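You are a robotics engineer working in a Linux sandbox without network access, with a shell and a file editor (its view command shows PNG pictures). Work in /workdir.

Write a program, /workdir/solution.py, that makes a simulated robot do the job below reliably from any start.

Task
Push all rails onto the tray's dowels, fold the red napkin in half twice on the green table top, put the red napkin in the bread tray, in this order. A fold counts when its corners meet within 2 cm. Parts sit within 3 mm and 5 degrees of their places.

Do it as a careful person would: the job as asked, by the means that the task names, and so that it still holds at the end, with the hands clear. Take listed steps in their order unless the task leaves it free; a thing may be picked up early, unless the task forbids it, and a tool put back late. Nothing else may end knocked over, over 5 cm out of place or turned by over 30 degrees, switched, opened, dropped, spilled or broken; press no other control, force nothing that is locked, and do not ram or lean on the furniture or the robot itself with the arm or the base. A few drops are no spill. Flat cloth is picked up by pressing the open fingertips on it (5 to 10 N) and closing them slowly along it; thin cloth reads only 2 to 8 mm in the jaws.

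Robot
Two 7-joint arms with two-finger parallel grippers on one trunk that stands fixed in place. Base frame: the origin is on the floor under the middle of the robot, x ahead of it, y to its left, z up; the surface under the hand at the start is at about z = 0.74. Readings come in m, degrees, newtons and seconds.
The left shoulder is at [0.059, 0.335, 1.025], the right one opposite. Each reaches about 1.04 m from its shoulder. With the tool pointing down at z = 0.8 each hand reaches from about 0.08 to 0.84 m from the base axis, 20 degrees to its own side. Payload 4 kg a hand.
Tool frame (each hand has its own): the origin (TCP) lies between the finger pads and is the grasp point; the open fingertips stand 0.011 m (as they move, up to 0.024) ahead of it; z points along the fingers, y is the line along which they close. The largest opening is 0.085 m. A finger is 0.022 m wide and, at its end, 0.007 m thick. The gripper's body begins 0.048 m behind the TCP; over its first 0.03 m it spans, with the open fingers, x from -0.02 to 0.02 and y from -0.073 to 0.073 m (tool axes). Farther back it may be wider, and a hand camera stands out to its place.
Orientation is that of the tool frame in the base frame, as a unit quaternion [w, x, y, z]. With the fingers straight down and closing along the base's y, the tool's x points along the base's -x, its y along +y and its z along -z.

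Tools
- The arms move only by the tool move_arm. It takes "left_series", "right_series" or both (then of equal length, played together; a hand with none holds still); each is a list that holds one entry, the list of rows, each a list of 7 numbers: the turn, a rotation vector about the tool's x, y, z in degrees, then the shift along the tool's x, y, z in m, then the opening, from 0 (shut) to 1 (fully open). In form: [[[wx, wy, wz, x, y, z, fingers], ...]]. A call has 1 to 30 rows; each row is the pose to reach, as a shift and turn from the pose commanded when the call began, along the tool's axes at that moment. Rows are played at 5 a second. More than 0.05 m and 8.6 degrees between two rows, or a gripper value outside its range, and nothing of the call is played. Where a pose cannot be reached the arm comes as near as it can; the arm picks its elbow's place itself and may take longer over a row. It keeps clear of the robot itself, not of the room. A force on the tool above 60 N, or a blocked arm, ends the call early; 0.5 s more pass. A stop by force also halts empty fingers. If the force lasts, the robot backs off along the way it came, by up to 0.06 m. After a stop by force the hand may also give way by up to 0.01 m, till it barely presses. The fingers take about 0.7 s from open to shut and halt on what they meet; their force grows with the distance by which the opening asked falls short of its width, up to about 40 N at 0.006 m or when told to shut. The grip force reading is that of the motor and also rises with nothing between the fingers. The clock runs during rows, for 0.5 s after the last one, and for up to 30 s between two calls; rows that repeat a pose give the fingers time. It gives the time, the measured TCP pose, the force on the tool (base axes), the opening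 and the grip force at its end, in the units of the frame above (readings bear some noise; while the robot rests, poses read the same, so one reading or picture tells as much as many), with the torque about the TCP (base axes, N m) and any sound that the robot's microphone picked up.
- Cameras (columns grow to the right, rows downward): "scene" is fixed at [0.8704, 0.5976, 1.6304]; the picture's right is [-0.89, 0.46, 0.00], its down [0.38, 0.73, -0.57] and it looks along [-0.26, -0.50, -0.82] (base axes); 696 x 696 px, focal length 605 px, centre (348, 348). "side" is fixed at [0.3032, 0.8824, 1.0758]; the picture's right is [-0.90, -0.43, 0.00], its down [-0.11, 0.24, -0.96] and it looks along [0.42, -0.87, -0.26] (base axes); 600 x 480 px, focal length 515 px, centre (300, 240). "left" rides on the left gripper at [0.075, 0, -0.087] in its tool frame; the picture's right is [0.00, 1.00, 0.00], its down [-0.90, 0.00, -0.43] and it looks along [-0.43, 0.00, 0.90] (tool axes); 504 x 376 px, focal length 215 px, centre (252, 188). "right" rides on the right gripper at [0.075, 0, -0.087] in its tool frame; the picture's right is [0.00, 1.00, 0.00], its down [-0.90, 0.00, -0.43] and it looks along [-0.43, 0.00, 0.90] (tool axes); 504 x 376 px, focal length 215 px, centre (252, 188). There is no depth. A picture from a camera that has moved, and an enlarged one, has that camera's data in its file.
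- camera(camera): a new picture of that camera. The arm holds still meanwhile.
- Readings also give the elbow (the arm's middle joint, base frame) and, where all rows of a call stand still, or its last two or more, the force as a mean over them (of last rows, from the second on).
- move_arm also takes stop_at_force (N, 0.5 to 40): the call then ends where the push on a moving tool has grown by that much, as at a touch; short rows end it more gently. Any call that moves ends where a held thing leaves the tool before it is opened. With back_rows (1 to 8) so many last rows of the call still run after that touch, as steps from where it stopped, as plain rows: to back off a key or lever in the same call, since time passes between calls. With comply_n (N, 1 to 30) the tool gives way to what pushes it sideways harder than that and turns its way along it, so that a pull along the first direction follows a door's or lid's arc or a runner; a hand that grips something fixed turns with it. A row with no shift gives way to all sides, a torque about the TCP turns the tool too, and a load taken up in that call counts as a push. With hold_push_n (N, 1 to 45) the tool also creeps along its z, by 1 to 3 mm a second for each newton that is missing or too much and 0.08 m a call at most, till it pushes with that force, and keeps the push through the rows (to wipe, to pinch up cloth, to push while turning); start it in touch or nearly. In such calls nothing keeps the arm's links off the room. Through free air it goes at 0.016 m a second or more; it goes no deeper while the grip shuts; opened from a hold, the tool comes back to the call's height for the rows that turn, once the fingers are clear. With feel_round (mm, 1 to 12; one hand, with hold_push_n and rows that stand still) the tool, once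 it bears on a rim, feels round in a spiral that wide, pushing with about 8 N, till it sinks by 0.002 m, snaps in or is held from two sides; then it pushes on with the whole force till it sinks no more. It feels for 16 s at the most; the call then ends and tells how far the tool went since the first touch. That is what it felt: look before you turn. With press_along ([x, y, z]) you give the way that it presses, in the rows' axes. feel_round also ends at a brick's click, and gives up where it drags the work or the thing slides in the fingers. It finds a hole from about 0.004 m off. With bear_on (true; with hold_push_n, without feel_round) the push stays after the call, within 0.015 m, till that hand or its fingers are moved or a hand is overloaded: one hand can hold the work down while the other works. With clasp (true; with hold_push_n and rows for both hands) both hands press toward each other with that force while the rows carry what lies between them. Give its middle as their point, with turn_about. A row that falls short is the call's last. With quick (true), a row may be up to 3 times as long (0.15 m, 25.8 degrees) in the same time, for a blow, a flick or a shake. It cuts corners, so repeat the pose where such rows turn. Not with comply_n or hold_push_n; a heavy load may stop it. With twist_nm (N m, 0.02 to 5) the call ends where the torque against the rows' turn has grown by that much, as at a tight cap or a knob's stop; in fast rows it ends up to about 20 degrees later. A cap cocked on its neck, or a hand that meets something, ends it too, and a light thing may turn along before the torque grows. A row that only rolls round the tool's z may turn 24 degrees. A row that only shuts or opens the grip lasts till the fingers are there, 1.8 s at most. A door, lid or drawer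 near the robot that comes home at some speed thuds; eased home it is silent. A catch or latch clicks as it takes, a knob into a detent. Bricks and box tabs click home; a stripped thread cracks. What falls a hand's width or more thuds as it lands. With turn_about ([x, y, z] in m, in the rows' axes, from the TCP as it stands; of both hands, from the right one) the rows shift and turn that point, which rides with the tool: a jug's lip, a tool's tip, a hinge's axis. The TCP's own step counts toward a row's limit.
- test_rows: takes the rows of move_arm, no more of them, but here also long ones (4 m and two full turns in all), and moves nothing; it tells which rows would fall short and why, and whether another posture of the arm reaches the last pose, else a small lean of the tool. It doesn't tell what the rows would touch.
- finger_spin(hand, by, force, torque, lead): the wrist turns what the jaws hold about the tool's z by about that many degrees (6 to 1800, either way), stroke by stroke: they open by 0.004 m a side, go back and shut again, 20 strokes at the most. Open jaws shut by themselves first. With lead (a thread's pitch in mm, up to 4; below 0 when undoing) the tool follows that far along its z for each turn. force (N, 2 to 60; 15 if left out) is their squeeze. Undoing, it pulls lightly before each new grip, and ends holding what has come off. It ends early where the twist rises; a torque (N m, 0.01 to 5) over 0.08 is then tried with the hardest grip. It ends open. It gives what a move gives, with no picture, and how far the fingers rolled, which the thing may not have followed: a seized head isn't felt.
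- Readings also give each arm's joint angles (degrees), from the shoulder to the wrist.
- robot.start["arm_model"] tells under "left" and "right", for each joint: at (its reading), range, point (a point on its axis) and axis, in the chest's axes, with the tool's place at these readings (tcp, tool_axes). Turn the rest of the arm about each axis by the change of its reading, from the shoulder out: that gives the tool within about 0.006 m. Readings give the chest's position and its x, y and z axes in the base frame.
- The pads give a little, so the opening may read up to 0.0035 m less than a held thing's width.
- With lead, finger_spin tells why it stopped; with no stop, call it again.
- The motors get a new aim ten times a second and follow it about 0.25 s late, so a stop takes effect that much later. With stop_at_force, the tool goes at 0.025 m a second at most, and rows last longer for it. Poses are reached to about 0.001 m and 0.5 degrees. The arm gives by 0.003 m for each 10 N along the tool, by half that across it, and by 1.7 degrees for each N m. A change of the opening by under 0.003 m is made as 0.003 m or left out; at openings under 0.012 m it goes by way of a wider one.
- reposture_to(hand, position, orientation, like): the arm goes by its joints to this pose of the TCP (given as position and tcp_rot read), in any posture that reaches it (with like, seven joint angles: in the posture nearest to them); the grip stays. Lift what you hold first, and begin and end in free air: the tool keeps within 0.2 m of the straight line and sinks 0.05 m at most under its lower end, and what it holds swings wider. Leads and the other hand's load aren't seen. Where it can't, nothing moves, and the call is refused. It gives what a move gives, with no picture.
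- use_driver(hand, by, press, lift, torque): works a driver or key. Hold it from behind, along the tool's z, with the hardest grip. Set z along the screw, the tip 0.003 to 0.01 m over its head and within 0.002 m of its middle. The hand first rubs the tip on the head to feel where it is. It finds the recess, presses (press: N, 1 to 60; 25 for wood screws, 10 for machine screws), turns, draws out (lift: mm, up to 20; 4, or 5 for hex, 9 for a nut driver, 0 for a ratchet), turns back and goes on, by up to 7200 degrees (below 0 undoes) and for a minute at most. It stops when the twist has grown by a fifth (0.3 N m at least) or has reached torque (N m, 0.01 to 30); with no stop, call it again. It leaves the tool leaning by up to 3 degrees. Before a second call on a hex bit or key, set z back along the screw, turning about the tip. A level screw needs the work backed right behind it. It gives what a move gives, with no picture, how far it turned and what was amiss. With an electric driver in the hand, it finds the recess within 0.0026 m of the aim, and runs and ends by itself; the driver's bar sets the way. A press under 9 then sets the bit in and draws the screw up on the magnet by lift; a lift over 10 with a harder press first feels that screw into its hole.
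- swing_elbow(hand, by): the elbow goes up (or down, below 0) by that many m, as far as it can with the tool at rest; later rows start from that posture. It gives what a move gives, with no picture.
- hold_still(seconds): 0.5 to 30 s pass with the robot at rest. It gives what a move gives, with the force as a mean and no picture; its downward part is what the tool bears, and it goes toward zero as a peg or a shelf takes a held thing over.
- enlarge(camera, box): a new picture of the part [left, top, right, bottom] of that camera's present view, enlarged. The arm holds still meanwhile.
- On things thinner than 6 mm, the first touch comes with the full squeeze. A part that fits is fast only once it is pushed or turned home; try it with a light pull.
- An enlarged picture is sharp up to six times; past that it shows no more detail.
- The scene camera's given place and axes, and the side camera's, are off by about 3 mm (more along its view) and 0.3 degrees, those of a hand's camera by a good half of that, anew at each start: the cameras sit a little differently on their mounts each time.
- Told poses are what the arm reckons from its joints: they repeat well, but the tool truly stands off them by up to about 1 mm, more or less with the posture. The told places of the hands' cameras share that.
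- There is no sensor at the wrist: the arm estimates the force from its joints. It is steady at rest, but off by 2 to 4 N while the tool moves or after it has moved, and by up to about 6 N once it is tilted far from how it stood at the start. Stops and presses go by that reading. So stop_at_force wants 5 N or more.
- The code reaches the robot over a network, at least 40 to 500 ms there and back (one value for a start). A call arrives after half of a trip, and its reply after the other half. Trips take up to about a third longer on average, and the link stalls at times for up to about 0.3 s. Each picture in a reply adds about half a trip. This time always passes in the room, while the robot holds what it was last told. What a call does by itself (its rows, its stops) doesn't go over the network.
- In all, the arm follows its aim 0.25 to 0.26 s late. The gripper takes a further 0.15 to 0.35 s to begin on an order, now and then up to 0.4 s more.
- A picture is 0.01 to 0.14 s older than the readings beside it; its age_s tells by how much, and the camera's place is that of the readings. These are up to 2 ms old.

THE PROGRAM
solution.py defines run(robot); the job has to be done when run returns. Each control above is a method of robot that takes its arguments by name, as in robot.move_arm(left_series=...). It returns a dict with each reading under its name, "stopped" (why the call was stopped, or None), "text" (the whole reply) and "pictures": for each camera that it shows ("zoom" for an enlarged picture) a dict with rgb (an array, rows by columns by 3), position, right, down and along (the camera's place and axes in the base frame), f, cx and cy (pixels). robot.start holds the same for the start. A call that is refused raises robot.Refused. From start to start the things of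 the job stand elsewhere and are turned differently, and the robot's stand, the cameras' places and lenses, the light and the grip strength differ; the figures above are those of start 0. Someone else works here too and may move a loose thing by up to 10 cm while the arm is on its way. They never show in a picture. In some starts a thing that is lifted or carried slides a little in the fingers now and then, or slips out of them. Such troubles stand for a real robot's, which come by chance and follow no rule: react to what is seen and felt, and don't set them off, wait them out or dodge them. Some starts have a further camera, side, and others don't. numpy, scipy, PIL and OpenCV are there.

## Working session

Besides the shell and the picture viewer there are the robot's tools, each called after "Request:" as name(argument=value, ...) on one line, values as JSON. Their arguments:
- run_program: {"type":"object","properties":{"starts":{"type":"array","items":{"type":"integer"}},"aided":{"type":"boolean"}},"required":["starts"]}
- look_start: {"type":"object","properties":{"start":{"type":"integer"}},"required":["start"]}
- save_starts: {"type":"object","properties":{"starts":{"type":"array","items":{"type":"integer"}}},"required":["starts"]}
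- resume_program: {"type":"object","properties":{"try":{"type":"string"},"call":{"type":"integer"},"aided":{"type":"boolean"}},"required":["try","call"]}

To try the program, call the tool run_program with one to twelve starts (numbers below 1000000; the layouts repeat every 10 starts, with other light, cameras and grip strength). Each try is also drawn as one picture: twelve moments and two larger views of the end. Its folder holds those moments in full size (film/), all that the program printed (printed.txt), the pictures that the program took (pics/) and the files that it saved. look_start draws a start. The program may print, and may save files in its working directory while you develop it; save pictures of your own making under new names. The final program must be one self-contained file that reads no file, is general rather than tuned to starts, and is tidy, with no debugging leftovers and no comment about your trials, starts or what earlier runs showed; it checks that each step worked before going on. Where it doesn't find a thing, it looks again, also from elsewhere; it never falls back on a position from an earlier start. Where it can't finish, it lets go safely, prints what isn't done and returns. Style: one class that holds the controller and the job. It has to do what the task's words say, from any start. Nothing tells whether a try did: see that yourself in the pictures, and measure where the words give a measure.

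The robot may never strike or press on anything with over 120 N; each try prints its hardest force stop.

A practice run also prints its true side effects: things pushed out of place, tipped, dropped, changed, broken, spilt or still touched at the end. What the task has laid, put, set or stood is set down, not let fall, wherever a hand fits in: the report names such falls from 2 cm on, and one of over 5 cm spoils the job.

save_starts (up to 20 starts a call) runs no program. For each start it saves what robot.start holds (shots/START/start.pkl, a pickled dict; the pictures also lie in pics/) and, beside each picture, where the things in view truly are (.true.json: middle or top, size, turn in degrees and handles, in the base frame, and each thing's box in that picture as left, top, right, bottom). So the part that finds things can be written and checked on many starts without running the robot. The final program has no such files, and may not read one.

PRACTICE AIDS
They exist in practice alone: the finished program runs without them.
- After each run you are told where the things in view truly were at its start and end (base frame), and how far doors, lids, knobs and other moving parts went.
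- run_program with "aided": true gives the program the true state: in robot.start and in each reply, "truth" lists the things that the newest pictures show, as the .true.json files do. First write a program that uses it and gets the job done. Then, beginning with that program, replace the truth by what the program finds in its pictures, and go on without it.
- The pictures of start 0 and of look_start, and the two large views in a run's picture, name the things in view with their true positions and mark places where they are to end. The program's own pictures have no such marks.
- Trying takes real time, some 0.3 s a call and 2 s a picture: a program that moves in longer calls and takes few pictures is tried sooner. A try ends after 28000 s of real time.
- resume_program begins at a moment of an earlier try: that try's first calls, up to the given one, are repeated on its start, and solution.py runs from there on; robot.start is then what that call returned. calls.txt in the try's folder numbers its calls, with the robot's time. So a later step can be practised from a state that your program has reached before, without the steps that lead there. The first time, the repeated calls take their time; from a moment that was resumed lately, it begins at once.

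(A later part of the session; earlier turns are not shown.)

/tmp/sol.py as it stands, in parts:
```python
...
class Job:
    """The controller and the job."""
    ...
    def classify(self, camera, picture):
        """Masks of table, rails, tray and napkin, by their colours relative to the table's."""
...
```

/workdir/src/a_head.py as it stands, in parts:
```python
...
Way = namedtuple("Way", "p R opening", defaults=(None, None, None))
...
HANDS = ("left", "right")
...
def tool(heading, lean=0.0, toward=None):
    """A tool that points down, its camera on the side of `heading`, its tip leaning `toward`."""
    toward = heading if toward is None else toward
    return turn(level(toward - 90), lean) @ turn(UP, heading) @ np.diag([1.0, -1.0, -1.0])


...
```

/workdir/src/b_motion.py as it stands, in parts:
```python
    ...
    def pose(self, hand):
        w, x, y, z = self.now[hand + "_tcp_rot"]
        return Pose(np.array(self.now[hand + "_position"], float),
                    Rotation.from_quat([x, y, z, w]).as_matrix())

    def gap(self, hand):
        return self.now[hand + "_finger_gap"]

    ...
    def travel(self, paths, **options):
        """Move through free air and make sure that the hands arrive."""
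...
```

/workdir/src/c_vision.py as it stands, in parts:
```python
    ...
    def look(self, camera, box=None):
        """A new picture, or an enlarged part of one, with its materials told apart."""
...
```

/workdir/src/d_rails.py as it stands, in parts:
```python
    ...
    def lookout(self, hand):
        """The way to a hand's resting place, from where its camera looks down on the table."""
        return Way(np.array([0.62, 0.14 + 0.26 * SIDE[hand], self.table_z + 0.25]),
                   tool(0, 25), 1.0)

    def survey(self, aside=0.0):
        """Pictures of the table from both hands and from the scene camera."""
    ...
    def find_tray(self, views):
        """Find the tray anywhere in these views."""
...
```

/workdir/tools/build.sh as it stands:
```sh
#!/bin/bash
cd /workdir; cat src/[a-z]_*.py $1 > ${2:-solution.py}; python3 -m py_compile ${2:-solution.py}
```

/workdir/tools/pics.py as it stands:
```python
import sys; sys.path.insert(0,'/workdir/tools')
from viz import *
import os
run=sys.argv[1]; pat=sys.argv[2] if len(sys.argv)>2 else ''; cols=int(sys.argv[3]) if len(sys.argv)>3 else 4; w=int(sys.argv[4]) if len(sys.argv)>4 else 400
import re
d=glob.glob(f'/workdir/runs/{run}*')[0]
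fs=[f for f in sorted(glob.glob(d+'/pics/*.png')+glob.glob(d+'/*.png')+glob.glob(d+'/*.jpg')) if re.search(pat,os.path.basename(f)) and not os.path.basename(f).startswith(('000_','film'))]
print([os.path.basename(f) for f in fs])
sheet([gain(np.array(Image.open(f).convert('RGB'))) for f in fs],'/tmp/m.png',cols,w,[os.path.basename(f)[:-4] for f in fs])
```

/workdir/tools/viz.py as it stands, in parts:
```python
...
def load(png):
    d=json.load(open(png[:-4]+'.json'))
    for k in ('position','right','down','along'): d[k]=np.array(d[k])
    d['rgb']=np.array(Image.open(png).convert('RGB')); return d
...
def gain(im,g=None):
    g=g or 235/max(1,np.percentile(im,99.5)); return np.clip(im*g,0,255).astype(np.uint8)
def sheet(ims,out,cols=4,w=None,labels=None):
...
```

```bash
cd /workdir; grep -nE '^ *(!|>|The)|\[[0-9]+\] ' runs/008_start0/printed.txt | grep -v 'as much as was asked' | cut -c1-200 | head -90
```

```text
1:> measure_tray ()  [call 0 t=0]
10:> draw_tray_near ((far))  [call 7 t=10]
14:  > slide_tray ([-0.1053 -0.0317  0.    ])  [call 9 t=11]
24:  > slide_tray ([-0.0136 -0.0034  0.    ])  [call 20 t=26]
31:> fetch_rail (short, 0.0000)  [call 29 t=38]
34:  > pick_rail (right, (short, P([0.6479 0.1359 0.7543]|[4. 0. 0.]), True))  [call 33 t=41]
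39:> seat_rail (far, P([-0.0078 -0.0001  0.0138]|[   0.   -29.9 -179.8]))  [call 37 t=48]
80:> check_seat (far)  [call 73 t=85]
86:> draw_tray_near ((divider))  [call 74 t=85]
87:> fetch_rail (short, 0.0000)  [call 74 t=85]
91:  > pick_rail (left, (short, P([0.706  0.2138 0.7543]|[12.  0.  0.]), True))  [call 78 t=89]
95:  > lay_rail (left, P([-0.0082 -0.      0.0143]|[   0.   -30.  -179.9]), P([ 0.65   -0.24    0.7543]|[-25.   0.   0.]))  [call 82 t=96]
96:      [83]  ['left hand out of reach, approached as far as the arm can: row 9 (row 9: the arm would meet the other arm; short by 0.01 m and 1.0 degrees)']
97:      [84]  ['left hand out of reach, approached as far as the arm can: row 1 (row 1: the arm would meet the other arm; short by 0.032 m and 3.0 degrees)']
98:      [85]  ['left hand out of reach, approached as far as the arm can: row 1 (row 1: the arm would meet the other arm; short by 0.032 m and 3.0 degrees)']
99:  ! lay_rail: the left hand does not get to its place [call 85]
100:! fetch_rail: the left hand does not get to its place [call 85]
101:The divider rail, once more: the left hand does not get to its place
102:> let_go ()  [call 85 t=100]
103:  > lay_rail (left, P([-0.0082 -0.      0.0143]|[   0.   -30.  -179.9]), P([0.7075 0.2108 0.7543]|[11.9  0.   0. ]))  [call 85 t=100]
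105:> draw_tray_near ((divider))  [call 89 t=106]
106:> fetch_rail (short, 0.1200)  [call 89 t=106]
110:  > pick_rail (left, (short, P([0.7069 0.2122 0.7543]|[12.  0.  0.]), True))  [call 93 t=109]
114:  > lay_rail (left, P([-0.0077 -0.      0.0143]|[   0.   -29.9 -180. ]), P([ 0.64   -0.24    0.7543]|[-25.   0.   0.]))  [call 97 t=116]
115:      [98]  ['left hand out of reach, approached as far as the arm can: row 10 (row 10: the arm would meet the other arm; short by 0.019 m and 2.0 degrees)']
116:      [99]  ['left hand out of reach, approached as far as the arm can: row 1 (row 1: the arm would meet the other arm; short by 0.031 m and 2.0 degrees)']
117:      [100]  ['left hand out of reach, approached as far as the arm can: row 1 (row 1: the arm would meet the other arm; short by 0.031 m and 2.0 degrees)']
118:  ! lay_rail: the left hand does not get to its place [call 100]
119:! fetch_rail: the left hand does not get to its place [call 100]
120:The divider rail, once more: the left hand does not get to its place
121:> let_go ()  [call 100 t=120]
122:  > lay_rail (left, P([-0.0077 -0.      0.0143]|[   0.   -29.9 -180. ]), P([0.7075 0.2109 0.7543]|[12.  0.  0.]))  [call 100 t=120]
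124:> draw_tray_near ((divider))  [call 104 t=127]
125:> fetch_rail (short, -0.1200)  [call 104 t=127]
129:  > pick_rail (left, (short, P([0.705  0.2124 0.7543]|[12.  0.  0.]), True))  [call 108 t=129]
133:  > lay_rail (left, P([-0.0068  0.      0.0144]|[  0.  -29.7 179.9]), P([0.65   0.1    0.7543]|[10.  0.  0.]))  [call 112 t=136]
135:  > pick_rail (right, (short, P([0.65   0.1    0.7543]|[10.  0.  0.]), True))  [call 116 t=142]
140:> seat_rail (divider, P([-0.008  -0.      0.0136]|[   0.   -29.8 -180. ]))  [call 120 t=149]
189:! seat_rail: the rail does not go onto its dowels [call 162]
190:The divider rail, once more: the rail does not go onto its dowels
191:> let_go ()  [call 162 t=189]
192:  > lay_rail (right, P([-0.008  -0.      0.0136]|[   0.   -29.8 -180. ]), P([0.6471 0.0999 0.7543]|[10.3  0.   0. ]))  [call 162 t=189]
193:> draw_tray_near ((divider))  [call 166 t=197]
194:> fetch_rail (short, 0.0000)  [call 166 t=197]
197:  > pick_rail (right, (short, P([0.6499 0.1037 0.7543]|[10.  0.  0.]), True))  [call 170 t=200]
202:> seat_rail (divider, P([-0.0083 -0.      0.0142]|[   0.   -30.1 -180. ]))  [call 174 t=208]
251:> check_seat (divider)  [call 218 t=251]
257:> put_tray_back ()  [call 219 t=251]
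261:  > slide_tray ([0.1173 0.0287 0.    ])  [call 221 t=256]
268:> fetch_rail (short, 0.0000)  [call 230 t=269]
272:  > pick_rail (left, (short, P([0.666  0.298  0.7543]|[0. 0. 0.]), True))  [call 234 t=271]
276:  > lay_rail (left, P([-0.0069 -0.0001  0.0151]|[   0.   -29.9 -179.7]), P([0.66   0.1    0.7543]|[10.  0.  0.]))  [call 238 t=278]
277:  > pick_rail (right, (short, P([0.66   0.1    0.7543]|[10.  0.  0.]), True))  [call 242 t=285]
282:> seat_rail (near, P([-0.0079 -0.      0.0142]|[   0.   -29.7 -179.9]))  [call 246 t=290]
299:> check_seat (near)  [call 258 t=305]
305:> put_tray_back ()  [call 259 t=305]
306:> fetch_rail (long, 0.0000)  [call 259 t=305]
309:  > pick_rail (right, (long, P([0.7109 0.0549 0.7543]|[8. 0. 0.]), True))  [call 263 t=309]
314:> seat_rail (right, P([-0.0161  0.      0.006 ]|[  0.  -29.9 180. ]))  [call 267 t=317]
347:> check_seat (right)  [call 295 t=346]
353:> put_tray_back ()  [call 296 t=346]
354:> fetch_rail (long, 0.0000)  [call 296 t=346]
358:  > pick_rail (left, (long, P([0.7654 0.3803 0.7543]|[2. 0. 0.]), True))  [call 300 t=349]
362:  > lay_rail (left, P([-0.0182 -0.      0.0084]|[   0.  -30. -180.]), P([0.7    0.08   0.7543]|[15.  0.  0.]))  [call 304 t=356]
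363:  > pick_rail (right, (long, P([0.7    0.08   0.7543]|[15.  0.  0.]), True))  [call 308 t=363]
368:> seat_rail (left, P([-0.0178 -0.      0.0088]|[   0.   -29.7 -179.9]))  [call 312 t=370]
384:> check_seat (left)  [call 324 t=383]
```

```bash
cd /workdir && sed -n 20,50p runs/008_start1/printed.txt | cut -c1-200; python3 tools/pics.py 008_start1 '^(02[47]|129|126)' 2 504
```

```text
     tray P([ 0.6052 -0.4518  0.747 ]|[-2.9  0.  -0. ]) err mm [-6.8  1.2] true yaw -93.0 tilt 0 table_z 0.7400
    < fit_body = (P([ 0.6054 -0.452   0.747 ]|[-2.9  0.  -0. ]), [0.7439 0.     0.     0.8806]) [call 20 cpu 0.0]
  < track_tray = True [call 20 cpu 0.0]
     tray P([ 0.6054 -0.452   0.747 ]|[-2.9  0.  -0. ]) err mm [-6.6  1. ] true yaw -93.0 tilt 0 table_z 0.7400
  > slide_tray ([-0.0097 -0.0023  0.    ])  [call 20 t=29]
      < fit_body = (P([ 0.6054 -0.4534  0.747 ]|[-2.9  0.  -0. ]), [0.1951 0.     0.     0.    ]) [call 22 cpu 0.0]
    < track_tray = False [call 22 cpu 0.0]
       tray P([ 0.6054 -0.452   0.747 ]|[-2.9  0.  -0. ]) err mm [-6.6  1. ] true yaw -93.0 tilt 0 table_z 0.7400
    < fit_body = (P([ 0.5968 -0.4542  0.747 ]|[-3.4  0.  -0. ]), [0.7195 0.     0.     0.8955]) [call 29 cpu 0.0]
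  < track_tray = True [call 29 cpu 0.0]
     tray P([ 0.5968 -0.4542  0.747 ]|[-3.4  0.  -0. ]) err mm [-6.2  0.8] true yaw -93.0 tilt 0 table_z 0.7400
> fetch_rail (short, 0.0000)  [call 29 t=42]
  < find_rails = ((long, P([0.6919 0.4252 0.755 ]|[-14.   0.   0.]), True), (short, P([0.6565 0.0835 0.755 ]|[18.  0.  0.]), True), (long, P([0.7211 0.3059 0.755 ]|[-8.  0.  0.]), True), (short, P([0.
     true: [('s', [0.658, 0.085, 0.755], -162.0, 0), ('s', [0.747, 0.191, 0.755], 179.0, 0), ('s', [0.71, 0.241, 0.755], 0.0, 0), ('l', [0.72, 0.303, 0.755], -8.0, 0), ('l', [0.691, 0.423, 0.755], -13
  > pick_rail (right, (short, P([0.6565 0.0835 0.755 ]|[18.  0.  0.]), True))  [call 33 t=45]
    < fit_body = (P([0.6533 0.081  0.755 ]|[17.9  0.   0. ]), [0.8793 0.8621 0.     1.    ]) [call 35 cpu 0.0]
    < find_hole = [252.651  136.1696] [call 35 cpu 0.0]
  < pick_rail = P([-0.0086  0.      0.0146]|[  0.  -29.8 179.9]) [call 37 cpu 0.0]
< fetch_rail = P([-0.0086  0.      0.0146]|[  0.  -29.8 179.9]) [call 37 cpu 1.9]
> seat_rail (far, P([-0.0086  0.      0.0146]|[  0.  -29.8 179.9]))  [call 37 t=54]
    < fit_body = (P([0.6527 0.0794 0.755 ]|[17.7  0.   0. ]), [0.3276 0.2241 0.     1.    ]) [call 38 cpu 0.0]
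    < find_hole = [254.1074 177.5339] [call 38 cpu 0.0]
    < fit_body = (P([0.6537 0.0798 0.755 ]|[17.9  0.   0. ]), [0.3793 0.     0.     0.    ]) [call 38 cpu 0.0]
  ! rail_in_hand: the held rail cannot be made out [call 38]
! seat_rail: the held rail cannot be made out [call 38]
The far rail, once more: the held rail cannot be made out
> let_go ()  [call 38 t=54]
  > lay_rail (right, P([-0.0086  0.      0.0146]|[  0.  -29.8 179.9]), P([0.6533 0.0808 0.755 ]|[18.  0.  0.]))  [call 38 t=54]
      [40] stopped in row 4 (right hand): the force on the tool changed by as much as was asked; the commanded pose now l 
> draw_tray_near ((far))  [call 42 t=60]
> fetch_rail (short, 0.1200)  [call 42 t=60]
['024_right.png']
```

View /tmp/m.png

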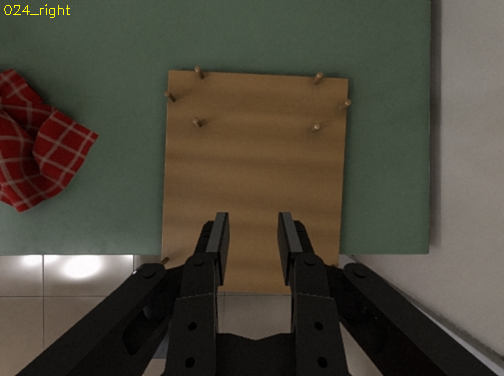

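```bash
cd /workdir && sed -n 39,80p runs/008_start0/printed.txt | grep -v find_hole | cut -c1-190;  sed -n 140,189p runs/008_start0/printed.txt | grep -E 'rail_in_hand|tray P|stopped' | cut -c1-190; ls runs/008_start1/pics | grep png | tr '\n' ' '; sed -n 40,75p runs/008_start0/calls.txt | cut -c1-250
```

```text
> seat_rail (far, P([-0.0078 -0.0001  0.0138]|[   0.   -29.9 -179.8]))  [call 37 t=48]
    < fit_body = (P([0.6456 0.1352 0.7543]|[ 4.5 -0.   0. ]), [0.3793 0.3793 0.     1.    ]) [call 38 cpu 0.0]
    < fit_body = (P([0.6454 0.1352 0.7543]|[ 4.6 -0.   0. ]), [0.3793 0.3793 0.     1.    ]) [call 38 cpu 0.0]
  < rail_in_hand = (P([-0.006  -0.0007  0.0148]|[  -0.3  -29.9 -179.7]), view) [call 38 cpu 0.1]
    < fit_body = (P([0.6445 0.1349 0.7557]|[4.6 0.1 0. ]), [0.3793 0.3793 0.     1.    ]) [call 39 cpu 0.0]
    < fit_body = (P([0.6446 0.1349 0.7558]|[4.6 0.2 0. ]), [0.3793 0.3793 0.     1.    ]) [call 39 cpu 0.0]
  < rail_in_hand = (P([-0.0059 -0.0006  0.013 ]|[  -0.3  -30.2 -179.7]), view) [call 39 cpu 0.0]
    < fit_body = (P([ 0.7212 -0.4618  0.8131]|[-92.7   0.4   0.1]), [0.3621 0.3621 0.     1.    ]) [call 41 cpu 0.0]
    < fit_body = (P([ 0.7212 -0.4616  0.8126]|[-92.7  -0.    0.1]), [0.3621 0.3621 0.     1.    ]) [call 41 cpu 0.0]
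  < rail_in_hand = (P([-0.0057 -0.0016  0.0139]|[  -0.3  -30.1 -179.6]), view) [call 41 cpu 0.0]
    < fit_body = (P([ 0.5981 -0.4566  0.7463]|[-3.  0. -0.]), [0.622  0.     0.     0.5672]) [call 42 cpu 0.0]
  < track_tray = True [call 42 cpu 0.0]
     tray P([ 0.5981 -0.4566  0.7463]|[-3.  0. -0.]) err mm [2.1 0.4] true yaw -93.0 tilt 1 table_z 0.7393
      [46] stopped in row 6 (right hand): the force on the tool changed by as much as was asked; the commanded pose now l 
    < fit_body = (P([ 0.7233 -0.462   0.8132]|[-92.9   0.4  -0.4]), [0.3621 0.3621 0.     1.    ]) [call 49 cpu 0.0]
    < fit_body = (P([ 0.7233 -0.462   0.8132]|[-92.9   0.4  -0.4]), [0.3621 0.3621 0.     1.    ]) [call 49 cpu 0.0]
  < rail_in_hand = (P([-0.0056 -0.0012  0.0145]|[  -0.5  -30.3 -179.5]), view) [call 49 cpu 0.0]
    < fit_body = (P([ 0.5978 -0.4566  0.7463]|[-3.1  0.  -0. ]), [0.6341 0.     0.     0.5373]) [call 50 cpu 0.0]
  < track_tray = True [call 50 cpu 0.0]
     tray P([ 0.5978 -0.4566  0.7463]|[-3.1  0.  -0. ]) err mm [ 1.8 -0.6] true yaw -93.0 tilt 1 table_z 0.7393
      [54] stopped in row 6 (right hand): the force on the tool changed by as much as was asked; the commanded pose now l 
    < fit_body = (P([ 0.7229 -0.4622  0.813 ]|[-93.4   0.3   0.1]), [0.3621 0.3448 0.     1.    ]) [call 57 cpu 0.0]
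    < fit_body = (P([ 0.7229 -0.4622  0.8132]|[-93.4   0.4   0.1]), [0.3621 0.3621 0.     1.    ]) [call 57 cpu 0.0]
  < rail_in_hand = (P([-0.0057 -0.0015  0.014 ]|[  -0.4  -30.5 -179.6]), view) [call 57 cpu 0.0]
    < fit_body = (P([ 0.5978 -0.4563  0.7463]|[-3.2 -0.  -0. ]), [0.6341 0.     0.     0.5224]) [call 58 cpu 0.0]
  < track_tray = True [call 58 cpu 0.0]
     tray P([ 0.5978 -0.4563  0.7463]|[-3.2 -0.  -0. ]) err mm [ 1.8 -0.3] true yaw -93.0 tilt 1 table_z 0.7393
      [62] stopped in row 7 (right hand): the force on the tool changed by as much as was asked; the commanded pose now l 
    < fit_body = (P([ 0.723  -0.4621  0.8135]|[-93.3   1.5  -0.1]), [0.3793 0.3793 0.     1.    ]) [call 65 cpu 0.0]
    < fit_body = (P([ 0.723  -0.4622  0.8138]|[-93.3   1.8  -0.1]), [0.3793 0.3793 0.     1.    ]) [call 65 cpu 0.0]
  < rail_in_hand = (P([-0.0053 -0.0016  0.0137]|[  -0.5  -32.5 -179.5]), view) [call 65 cpu 0.0]
    < fit_body = (P([ 0.5987 -0.4556  0.7463]|[-2.9 -0.  -0. ]), [0.622  0.     0.     0.5224]) [call 66 cpu 0.0]
  < track_tray = True [call 66 cpu 0.0]
     tray P([ 0.5987 -0.4556  0.7463]|[-2.9 -0.  -0. ]) err mm [2.7 0.4] true yaw -93.0 tilt 1 table_z 0.7393
      [70] stopped in row 9 (right hand): the force on the tool changed by as much as was asked; the commanded pose now l 
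> check_seat (far)  [call 73 t=85]
  < rail_in_hand = (P([-0.0075 -0.0003  0.0138]|[  -0.3  -29.8 -179.8]), view) [call 121 cpu 0.1]
  < rail_in_hand = (P([-0.0076 -0.0004  0.0123]|[  -0.3  -30.  -179.8]), view) [call 122 cpu 0.1]
  < rail_in_hand = (P([-0.0071 -0.0017  0.0132]|[  -0.4  -29.9 -179.8]), view) [call 124 cpu 0.0]
     tray P([ 0.5994 -0.4546  0.7463]|[-3.3 -0.  -0. ]) err mm [2.4 0.4] true yaw -93.0 tilt 1 table_z 0.7393
      [129] stopped in row 6 (right hand): the force on the tool changed by as much as was asked; the commanded pose now l 
  < rail_in_hand = (P([-0.0069 -0.0013  0.0122]|[  -0.6  -31.2 -179.7]), view) [call 132 cpu 0.0]
     tray P([ 0.5992 -0.4543  0.7463]|[-3.3 -0.  -0. ]) err mm [ 2.2 -0.3] true yaw -93.0 tilt 1 table_z 0.7393
      [137] stopped in row 6 (right hand): the force on the tool changed by as much as was asked; the commanded pose now l 
  < rail_in_hand = (P([-0.007  -0.0016  0.0129]|[  -0.6  -30.9 -179.7]), view) [call 140 cpu 0.1]
     tray P([ 0.5994 -0.4543  0.7463]|[-3.3 -0.  -0. ]) err mm [ 2.4 -0.3] true yaw -93.0 tilt 1 table_z 0.7393
      [145] stopped in row 6 (right hand): the force on the tool changed by as much as was asked; the commanded pose now l 
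  < rail_in_hand = (P([-0.007  -0.0013  0.0127]|[  -0.4  -31.5 -179.8]), view) [call 148 cpu 0.0]
     tray P([ 0.5994 -0.4544  0.7463]|[-3.3 -0.  -0. ]) err mm [ 2.4 -0.4] true yaw -93.0 tilt 1 table_z 0.7393
      [153] stopped in row 6 (right hand): the force on the tool changed by as much as was asked; the commanded pose now l 
  < rail_in_hand = (P([-0.0068 -0.0014  0.0124]|[  -0.4  -31.6 -179.8]), view) [call 156 cpu 0.1]
     tray P([ 0.5994 -0.4542  0.7463]|[-3.3 -0.  -0. ]) err mm [ 2.4 -0.2] true yaw -93.0 tilt 1 table_z 0.7393
      [161] stopped in row 6 (right hand): the force on the tool changed by as much as was asked; the commanded pose now l 
000_left.png 000_right.png 000_scene.png 000_side.png 004_left.png 005_right.png 006_scene.png 008_right.png 010_right.png 013_right.png 021_right.png 024_right.png 026_right.png 035_right.png 038_left.png 039_right.png 040_scene.png 042_right.png 046_zoom.png 053_left.png 054_right.png 056_scene.png 058_right.png 062_zoom.png 070_left.png 071_right.png 072_scene.png 074_right.png 078_zoom.png 085_left.png 087_right.png 088_scene.png 090_right.png 094_zoom.png 101_left.png 102_right.png 103_scene.png 105_right.png 109_zoom.png 116_left.png 117_right.png 118_scene.png 120_right.png 124_zoom.png 131_left.png 132_right.png 133_scene.png 135_right.png 139_zoom.png 146_left.png 147_right.png 148_scene.png 150_right.png 153_zoom.png 40 53.7 s move_arm
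41 53.8 s enlarge
42 53.9 s camera
43 55.1 s move_arm
44 56.1 s move_arm
45 57.1 s move_arm
46 58.8 s move_arm
47 59.7 s move_arm
48 60.7 s move_arm
49 60.8 s enlarge
50 61.0 s camera
51 62.2 s move_arm
52 63.1 s move_arm
53 64.1 s move_arm
54 65.8 s move_arm
55 66.8 s move_arm
56 68.0 s move_arm
57 68.0 s enlarge
58 68.1 s camera
59 69.4 s move_arm
60 70.4 s move_arm
61 71.3 s move_arm
62 73.3 s move_arm
63 74.2 s move_arm
64 75.2 s move_arm
65 75.3 s enlarge
66 75.4 s camera
67 76.7 s move_arm
68 77.7 s move_arm
69 78.6 s move_arm
70 81.3 s move_arm
71 82.3 s move_arm
72 83.6 s move_arm
73 84.9 s move_arm
74 85.0 s camera
75 89.2 s move_arm
```

```bash
cd /workdir && cat > dev/p1.py <<'E'
def _main(job):
    def rel(v, tag):
        t = job.pose("right"); C = np.stack([v["right"], v["down"], v["along"]], 1)
        print(tag, "t", job.now["time"], "tool", t.p, "cam in tool", t.R.T @ (v["position"] - t.p) * 1000, (t.R.T @ C).T.ravel(), v.get("age_s"))
    for p, R in (([0.62, 0.1, 0.9], tool(4, 30)), ([0.72, -0.46, 0.83], tool(-93, 30)), ([0.6, -0.3, 0.83], tool(-93, 30))):
        job.travel({"right": [Way(np.array(p), R)], "left": [job.lookout("left")]}, settle=1)
        print("after move", job.pose("right").p, job.now["right_tcp_rot"], job.now["time"])
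        r = job.robot.enlarge(camera="right", box=[126, 0, 378, 188]); print(sorted(r.keys()), r["text"][:900])
        rel(job.look("right", [126, 0, 378, 188]), "zoom")
        r = job.robot.camera(camera="right"); print(sorted(r.keys()), r["text"][:900])
        rel(job.look("right"), "cam")
        job.now = job.robot.hold_still(seconds=1)
        print("after rest", job.pose("right").p, job.now["right_tcp_rot"])
        rel(job.look("right"), "cam")
E
cat dev/trace.py dev/p1.py > /tmp/d.py; tools/build.sh /tmp/d.py
```

```text
(no output)
```

Request:
run_program(starts=[0], aided=true)

```text
start 0: the program ran to its end; ended at 19 s after 22 calls; force stops 0; side effects: none; picture: runs/009_start0/film.png
truly, at the start (base frame, m): short tray rail middle [0.644, 0.134, 0.755], turned 4.0 degrees; short tray rail middle [0.663, 0.295, 0.755], turned -179.0 degrees; short tray rail middle [0.706, 0.21, 0.755], turned 12.0 degrees; long tray rail middle [0.709, 0.053, 0.755], turned 8.0 degrees; long tray rail middle [0.765, 0.38, 0.755], turned 3.0 degrees; red napkin middle [0.696, -0.08, 0.758], its own corners [[0.727, -0.055, 0.741], [0.767, -0.117, 0.759], [0.688, -0.214, 0.741], [0.616, 0.012, 0.741]], 32% lying open; green table top top [0.77, -0.08, 0.74], turned -90.0 degrees; bread tray inside top [0.675, -0.415, 0.752], turned -90.0 degrees; bread tray middle [0.71, -0.415, 0.758], turned -90.0 degrees
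truly, at the end (base frame, m): short tray rail middle [0.644, 0.134, 0.755], turned 4.0 degrees; short tray rail middle [0.663, 0.295, 0.755], turned -179.0 degrees; short tray rail middle [0.706, 0.21, 0.755], turned 12.0 degrees; long tray rail middle [0.709, 0.053, 0.755], turned 8.0 degrees; long tray rail middle [0.765, 0.38, 0.755], turned 3.0 degrees; red napkin middle [0.696, -0.08, 0.758], its own corners [[0.727, -0.055, 0.741], [0.767, -0.117, 0.759], [0.688, -0.214, 0.741], [0.616, 0.012, 0.741]], 32% lying open; green table top top [0.77, -0.08, 0.74], turned -90.0 degrees; bread tray inside top [0.675, -0.415, 0.752], turned -90.0 degrees; bread tray middle [0.71, -0.415, 0.758], turned -90.0 degrees
after move [0.6191 0.1007 0.8998] [-0.009, 0.966, 0.036, 0.257] 6.5
['2.00 times; it has an f, cx and cy of its own', 'pictures', 'stopped', 'text', 'truth'] 2.00 times; it has an f, cx and cy of its own
zoom t 6.5 tool [0.6191 0.1007 0.8998] cam in tool [ 75.6164   1.067  -87.6064] [ 0.0013  0.9999  0.0002 -0.9031  0.0012 -0.4293 -0.4292  0.0004  0.9032] 0.043
['pictures', 'stopped', 'taken', 'text', 'truth'] taken
cam t 6.5 tool [0.6191 0.1007 0.8998] cam in tool [ 75.7893   1.2741 -87.7376] [ 0.0013  1.      0.0004 -0.9032  0.0014 -0.4292 -0.4292  0.0002  0.9032] 0.041
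after rest [0.6193 0.1004 0.9001] [-0.009, 0.966, 0.036, 0.258]
cam t 8.6 tool [0.6193 0.1004 0.9001] cam in tool [ 75.6057   0.9673 -87.333 ] [ 0.0014  1.      0.0004 -0.9023  0.0014 -0.431  -0.4311  0.0003  0.9023] 0.042
after move [ 0.7198 -0.46    0.8295] [-0.188, -0.665, 0.7, -0.178] 13.0
['2.00 times; it has an f, cx and cy of its own', 'pictures', 'stopped', 'text', 'truth'] 2.00 times; it has an f, cx and cy of its own
zoom t 13.0 tool [ 0.7198 -0.46    0.8295] cam in tool [ 75.8859  -0.4377 -87.3525] [ 0.0017  1.      0.0012 -0.9027  0.0022 -0.4304 -0.4303 -0.0003  0.9027] 0.027
['pictures', 'stopped', 'taken', 'text', 'truth'] taken
cam t 13.0 tool [ 0.7198 -0.46    0.8295] cam in tool [ 75.8859  -0.4377 -87.3525] [ 0.0019  1.      0.0013 -0.9027  0.0023 -0.4304 -0.4303 -0.0004  0.9027] 0.025
after rest [ 0.7198 -0.4597  0.8295] [-0.188, -0.666, 0.7, -0.178]
cam t 15.0 tool [ 0.7198 -0.4597  0.8295] cam in tool [ 76.1149  -0.3794 -87.2295] [ 0.0006  1.      0.0009 -0.9028  0.0009 -0.4301 -0.4302 -0.0006  0.9028] 0.036
after move [ 0.5992 -0.2998  0.8304] [-0.188, -0.665, 0.7, -0.178] 16.9
['2.00 times; it has an f, cx and cy of its own', 'pictures', 'stopped', 'text', 'truth'] 2.00 times; it has an f, cx and cy of its own
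zoom t 16.9 tool [ 0.5992 -0.2998  0.8304] cam in tool [ 76.2731  -0.5793 -86.4359] [ 0.0018  1.      0.0012 -0.9024  0.0022 -0.4308 -0.4309 -0.0003  0.9024] 0.015
['pictures', 'stopped', 'taken', 'text', 'truth'] taken
cam t 16.9 tool [ 0.5992 -0.2998  0.8304] cam in tool [ 76.2687  -0.6791 -86.4386] [ 0.0019  1.      0.001  -0.9024  0.0022 -0.4309 -0.4308 -0.0001  0.9024] 0.016
after rest [ 0.5996 -0.3002  0.83  ] [-0.188, -0.666, 0.7, -0.178]
cam t 19.0 tool [ 0.5996 -0.3002  0.83  ] cam in tool [ 76.1056  -0.2847 -87.0038] [ 0.0008  1.      0.0008 -0.9026  0.001  -0.4305 -0.4304 -0.0004  0.9026] 0.027
END call 22 t 19.0
```

```bash
cd /workdir && cut -c1-420 runs/009_start0/printed.txt
```

```text
after move [0.6191 0.1007 0.8998] [-0.009, 0.966, 0.036, 0.257] 6.5
['2.00 times; it has an f, cx and cy of its own', 'pictures', 'stopped', 'text', 'truth'] 2.00 times; it has an f, cx and cy of its own
zoom t 6.5 tool [0.6191 0.1007 0.8998] cam in tool [ 75.6164   1.067  -87.6064] [ 0.0013  0.9999  0.0002 -0.9031  0.0012 -0.4293 -0.4292  0.0004  0.9032] 0.043
['pictures', 'stopped', 'taken', 'text', 'truth'] taken
cam t 6.5 tool [0.6191 0.1007 0.8998] cam in tool [ 75.7893   1.2741 -87.7376] [ 0.0013  1.      0.0004 -0.9032  0.0014 -0.4292 -0.4292  0.0002  0.9032] 0.041
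after rest [0.6193 0.1004 0.9001] [-0.009, 0.966, 0.036, 0.258]
cam t 8.6 tool [0.6193 0.1004 0.9001] cam in tool [ 75.6057   0.9673 -87.333 ] [ 0.0014  1.      0.0004 -0.9023  0.0014 -0.431  -0.4311  0.0003  0.9023] 0.042
after move [ 0.7198 -0.46    0.8295] [-0.188, -0.665, 0.7, -0.178] 13.0
['2.00 times; it has an f, cx and cy of its own', 'pictures', 'stopped', 'text', 'truth'] 2.00 times; it has an f, cx and cy of its own
zoom t 13.0 tool [ 0.7198 -0.46    0.8295] cam in tool [ 75.8859  -0.4377 -87.3525] [ 0.0017  1.      0.0012 -0.9027  0.0022 -0.4304 -0.4303 -0.0003  0.9027] 0.027
['pictures', 'stopped', 'taken', 'text', 'truth'] taken
cam t 13.0 tool [ 0.7198 -0.46    0.8295] cam in tool [ 75.8859  -0.4377 -87.3525] [ 0.0019  1.      0.0013 -0.9027  0.0023 -0.4304 -0.4303 -0.0004  0.9027] 0.025
after rest [ 0.7198 -0.4597  0.8295] [-0.188, -0.666, 0.7, -0.178]
cam t 15.0 tool [ 0.7198 -0.4597  0.8295] cam in tool [ 76.1149  -0.3794 -87.2295] [ 0.0006  1.      0.0009 -0.9028  0.0009 -0.4301 -0.4302 -0.0006  0.9028] 0.036
after move [ 0.5992 -0.2998  0.8304] [-0.188, -0.665, 0.7, -0.178] 16.9
['2.00 times; it has an f, cx and cy of its own', 'pictures', 'stopped', 'text', 'truth'] 2.00 times; it has an f, cx and cy of its own
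zoom t 16.9 tool [ 0.5992 -0.2998  0.8304] cam in tool [ 76.2731  -0.5793 -86.4359] [ 0.0018  1.      0.0012 -0.9024  0.0022 -0.4308 -0.4309 -0.0003  0.9024] 0.015
['pictures', 'stopped', 'taken', 'text', 'truth'] taken
cam t 16.9 tool [ 0.5992 -0.2998  0.8304] cam in tool [ 76.2687  -0.6791 -86.4386] [ 0.0019  1.      0.001  -0.9024  0.0022 -0.4309 -0.4308 -0.0001  0.9024] 0.016
after rest [ 0.5996 -0.3002  0.83  ] [-0.188, -0.666, 0.7, -0.178]
cam t 19.0 tool [ 0.5996 -0.3002  0.83  ] cam in tool [ 76.1056  -0.2847 -87.0038] [ 0.0008  1.      0.0008 -0.9026  0.001  -0.4305 -0.4304 -0.0004  0.9026] 0.027
END call 22 t 19.0
```

```bash
cd /workdir && cat > tools/show.py <<'E'
import sys; sys.path[:0]=['/workdir/tools','/tmp']
import viz, pickle, numpy as np, glob, os
from sol import *
class _R: pass
def job(start=0):
    r=_R(); r.start=pickle.load(open(f'/workdir/shots/{start}/start.pkl','rb')); return Job(r)
def masks(v):
    return np.dstack([v['napkin']*255+v['rail']*110+v['tray']*230,v['green']*140+v['tray']*200,v['rail']*255]).astype(np.uint8)
def views(j,run,names):
    d=glob.glob(f'/workdir/runs/{run}*')[0]+'/pics/'
    out=[]
    for n in names:
        f=glob.glob(d+n+'*.png')[0]; cam=os.path.basename(f)[4:-4]
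        out.append(j.classify('right' if cam=='zoom' else cam,viz.load(f)))
    return out
E
tools/build.sh "" /tmp/sol.py && python3 - <<'E'
import sys; sys.path[:0]=['/workdir/tools']
from show import *
j=job(1); V=views(j,'008_start1',['042','046','008'])
viz.sheet([viz.gain(v['rgb']) for v in V]+[masks(v) for v in V],'/tmp/m.png',3)
E
```

```text
(no output)
```

View /tmp/m.png

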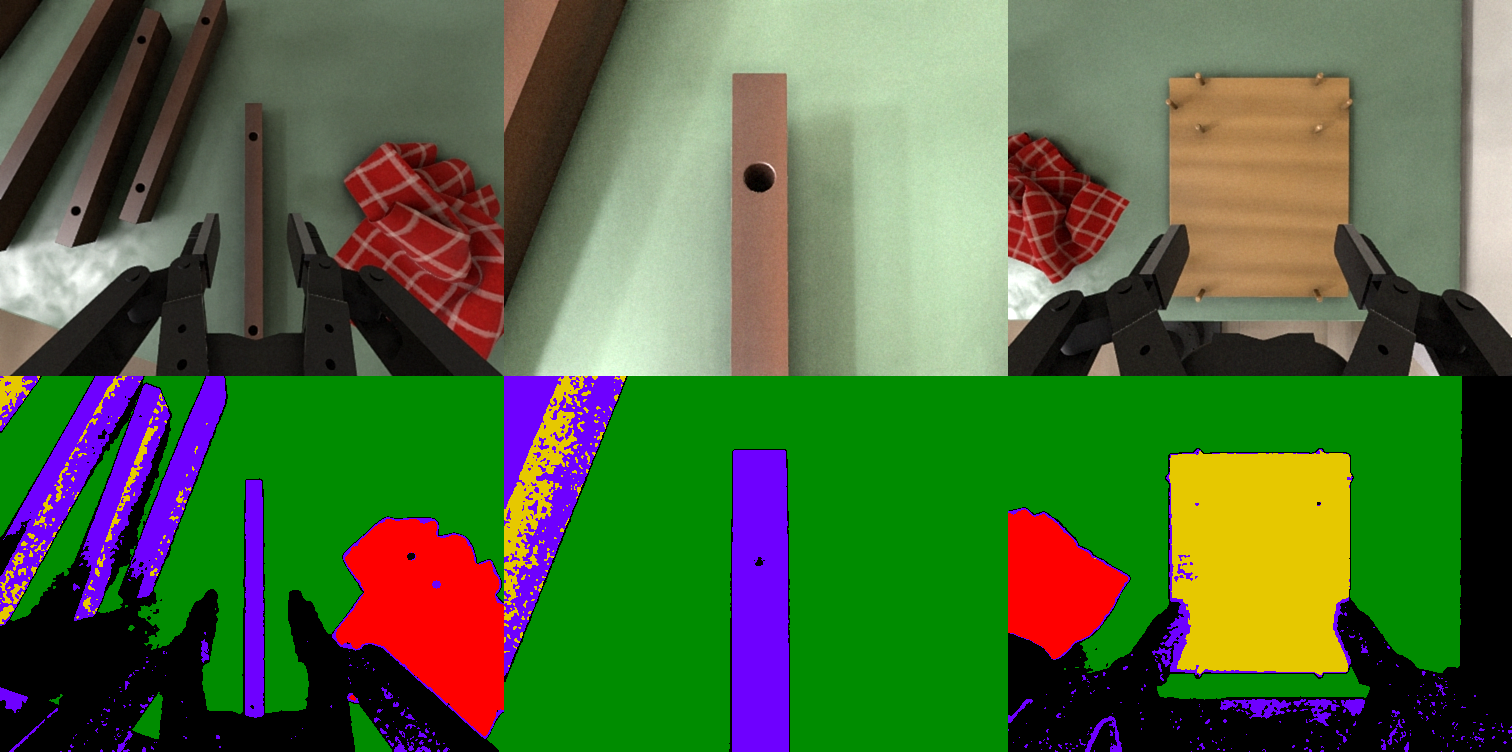

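```bash
cd /workdir && cat > dev/p2.py <<'E'
def _main(job):
    import pickle
    job.find_tray(job.survey()); out = []
    def shot(h, box=None):
        v = job.look(h, box); out.append(dict(hand=h, box=box, tool=tuple(job.pose(h)), gap=job.gap(h), view={k: v[k] for k in "position right down along f cx cy".split()}, rgb=v["rgb"].astype(np.uint8)))
    for h in HANDS:
        shot(h); shot(h, [118, 150, 386, 350])
    for heading, d in ((0, [-0.03, 0]), (-90, [0, 0.03])):
        job.travel({"right": [Way(np.r_[job.tray.p[:2] + d, 0.96], tool(heading, 25))]}, settle=3)
        shot("right")
    pickle.dump((out, job.robot.truth), open("cal.pkl", "wb"))
E
cat dev/trace.py dev/p2.py > /tmp/d.py; tools/build.sh /tmp/d.py
```

```text
(no output)
```

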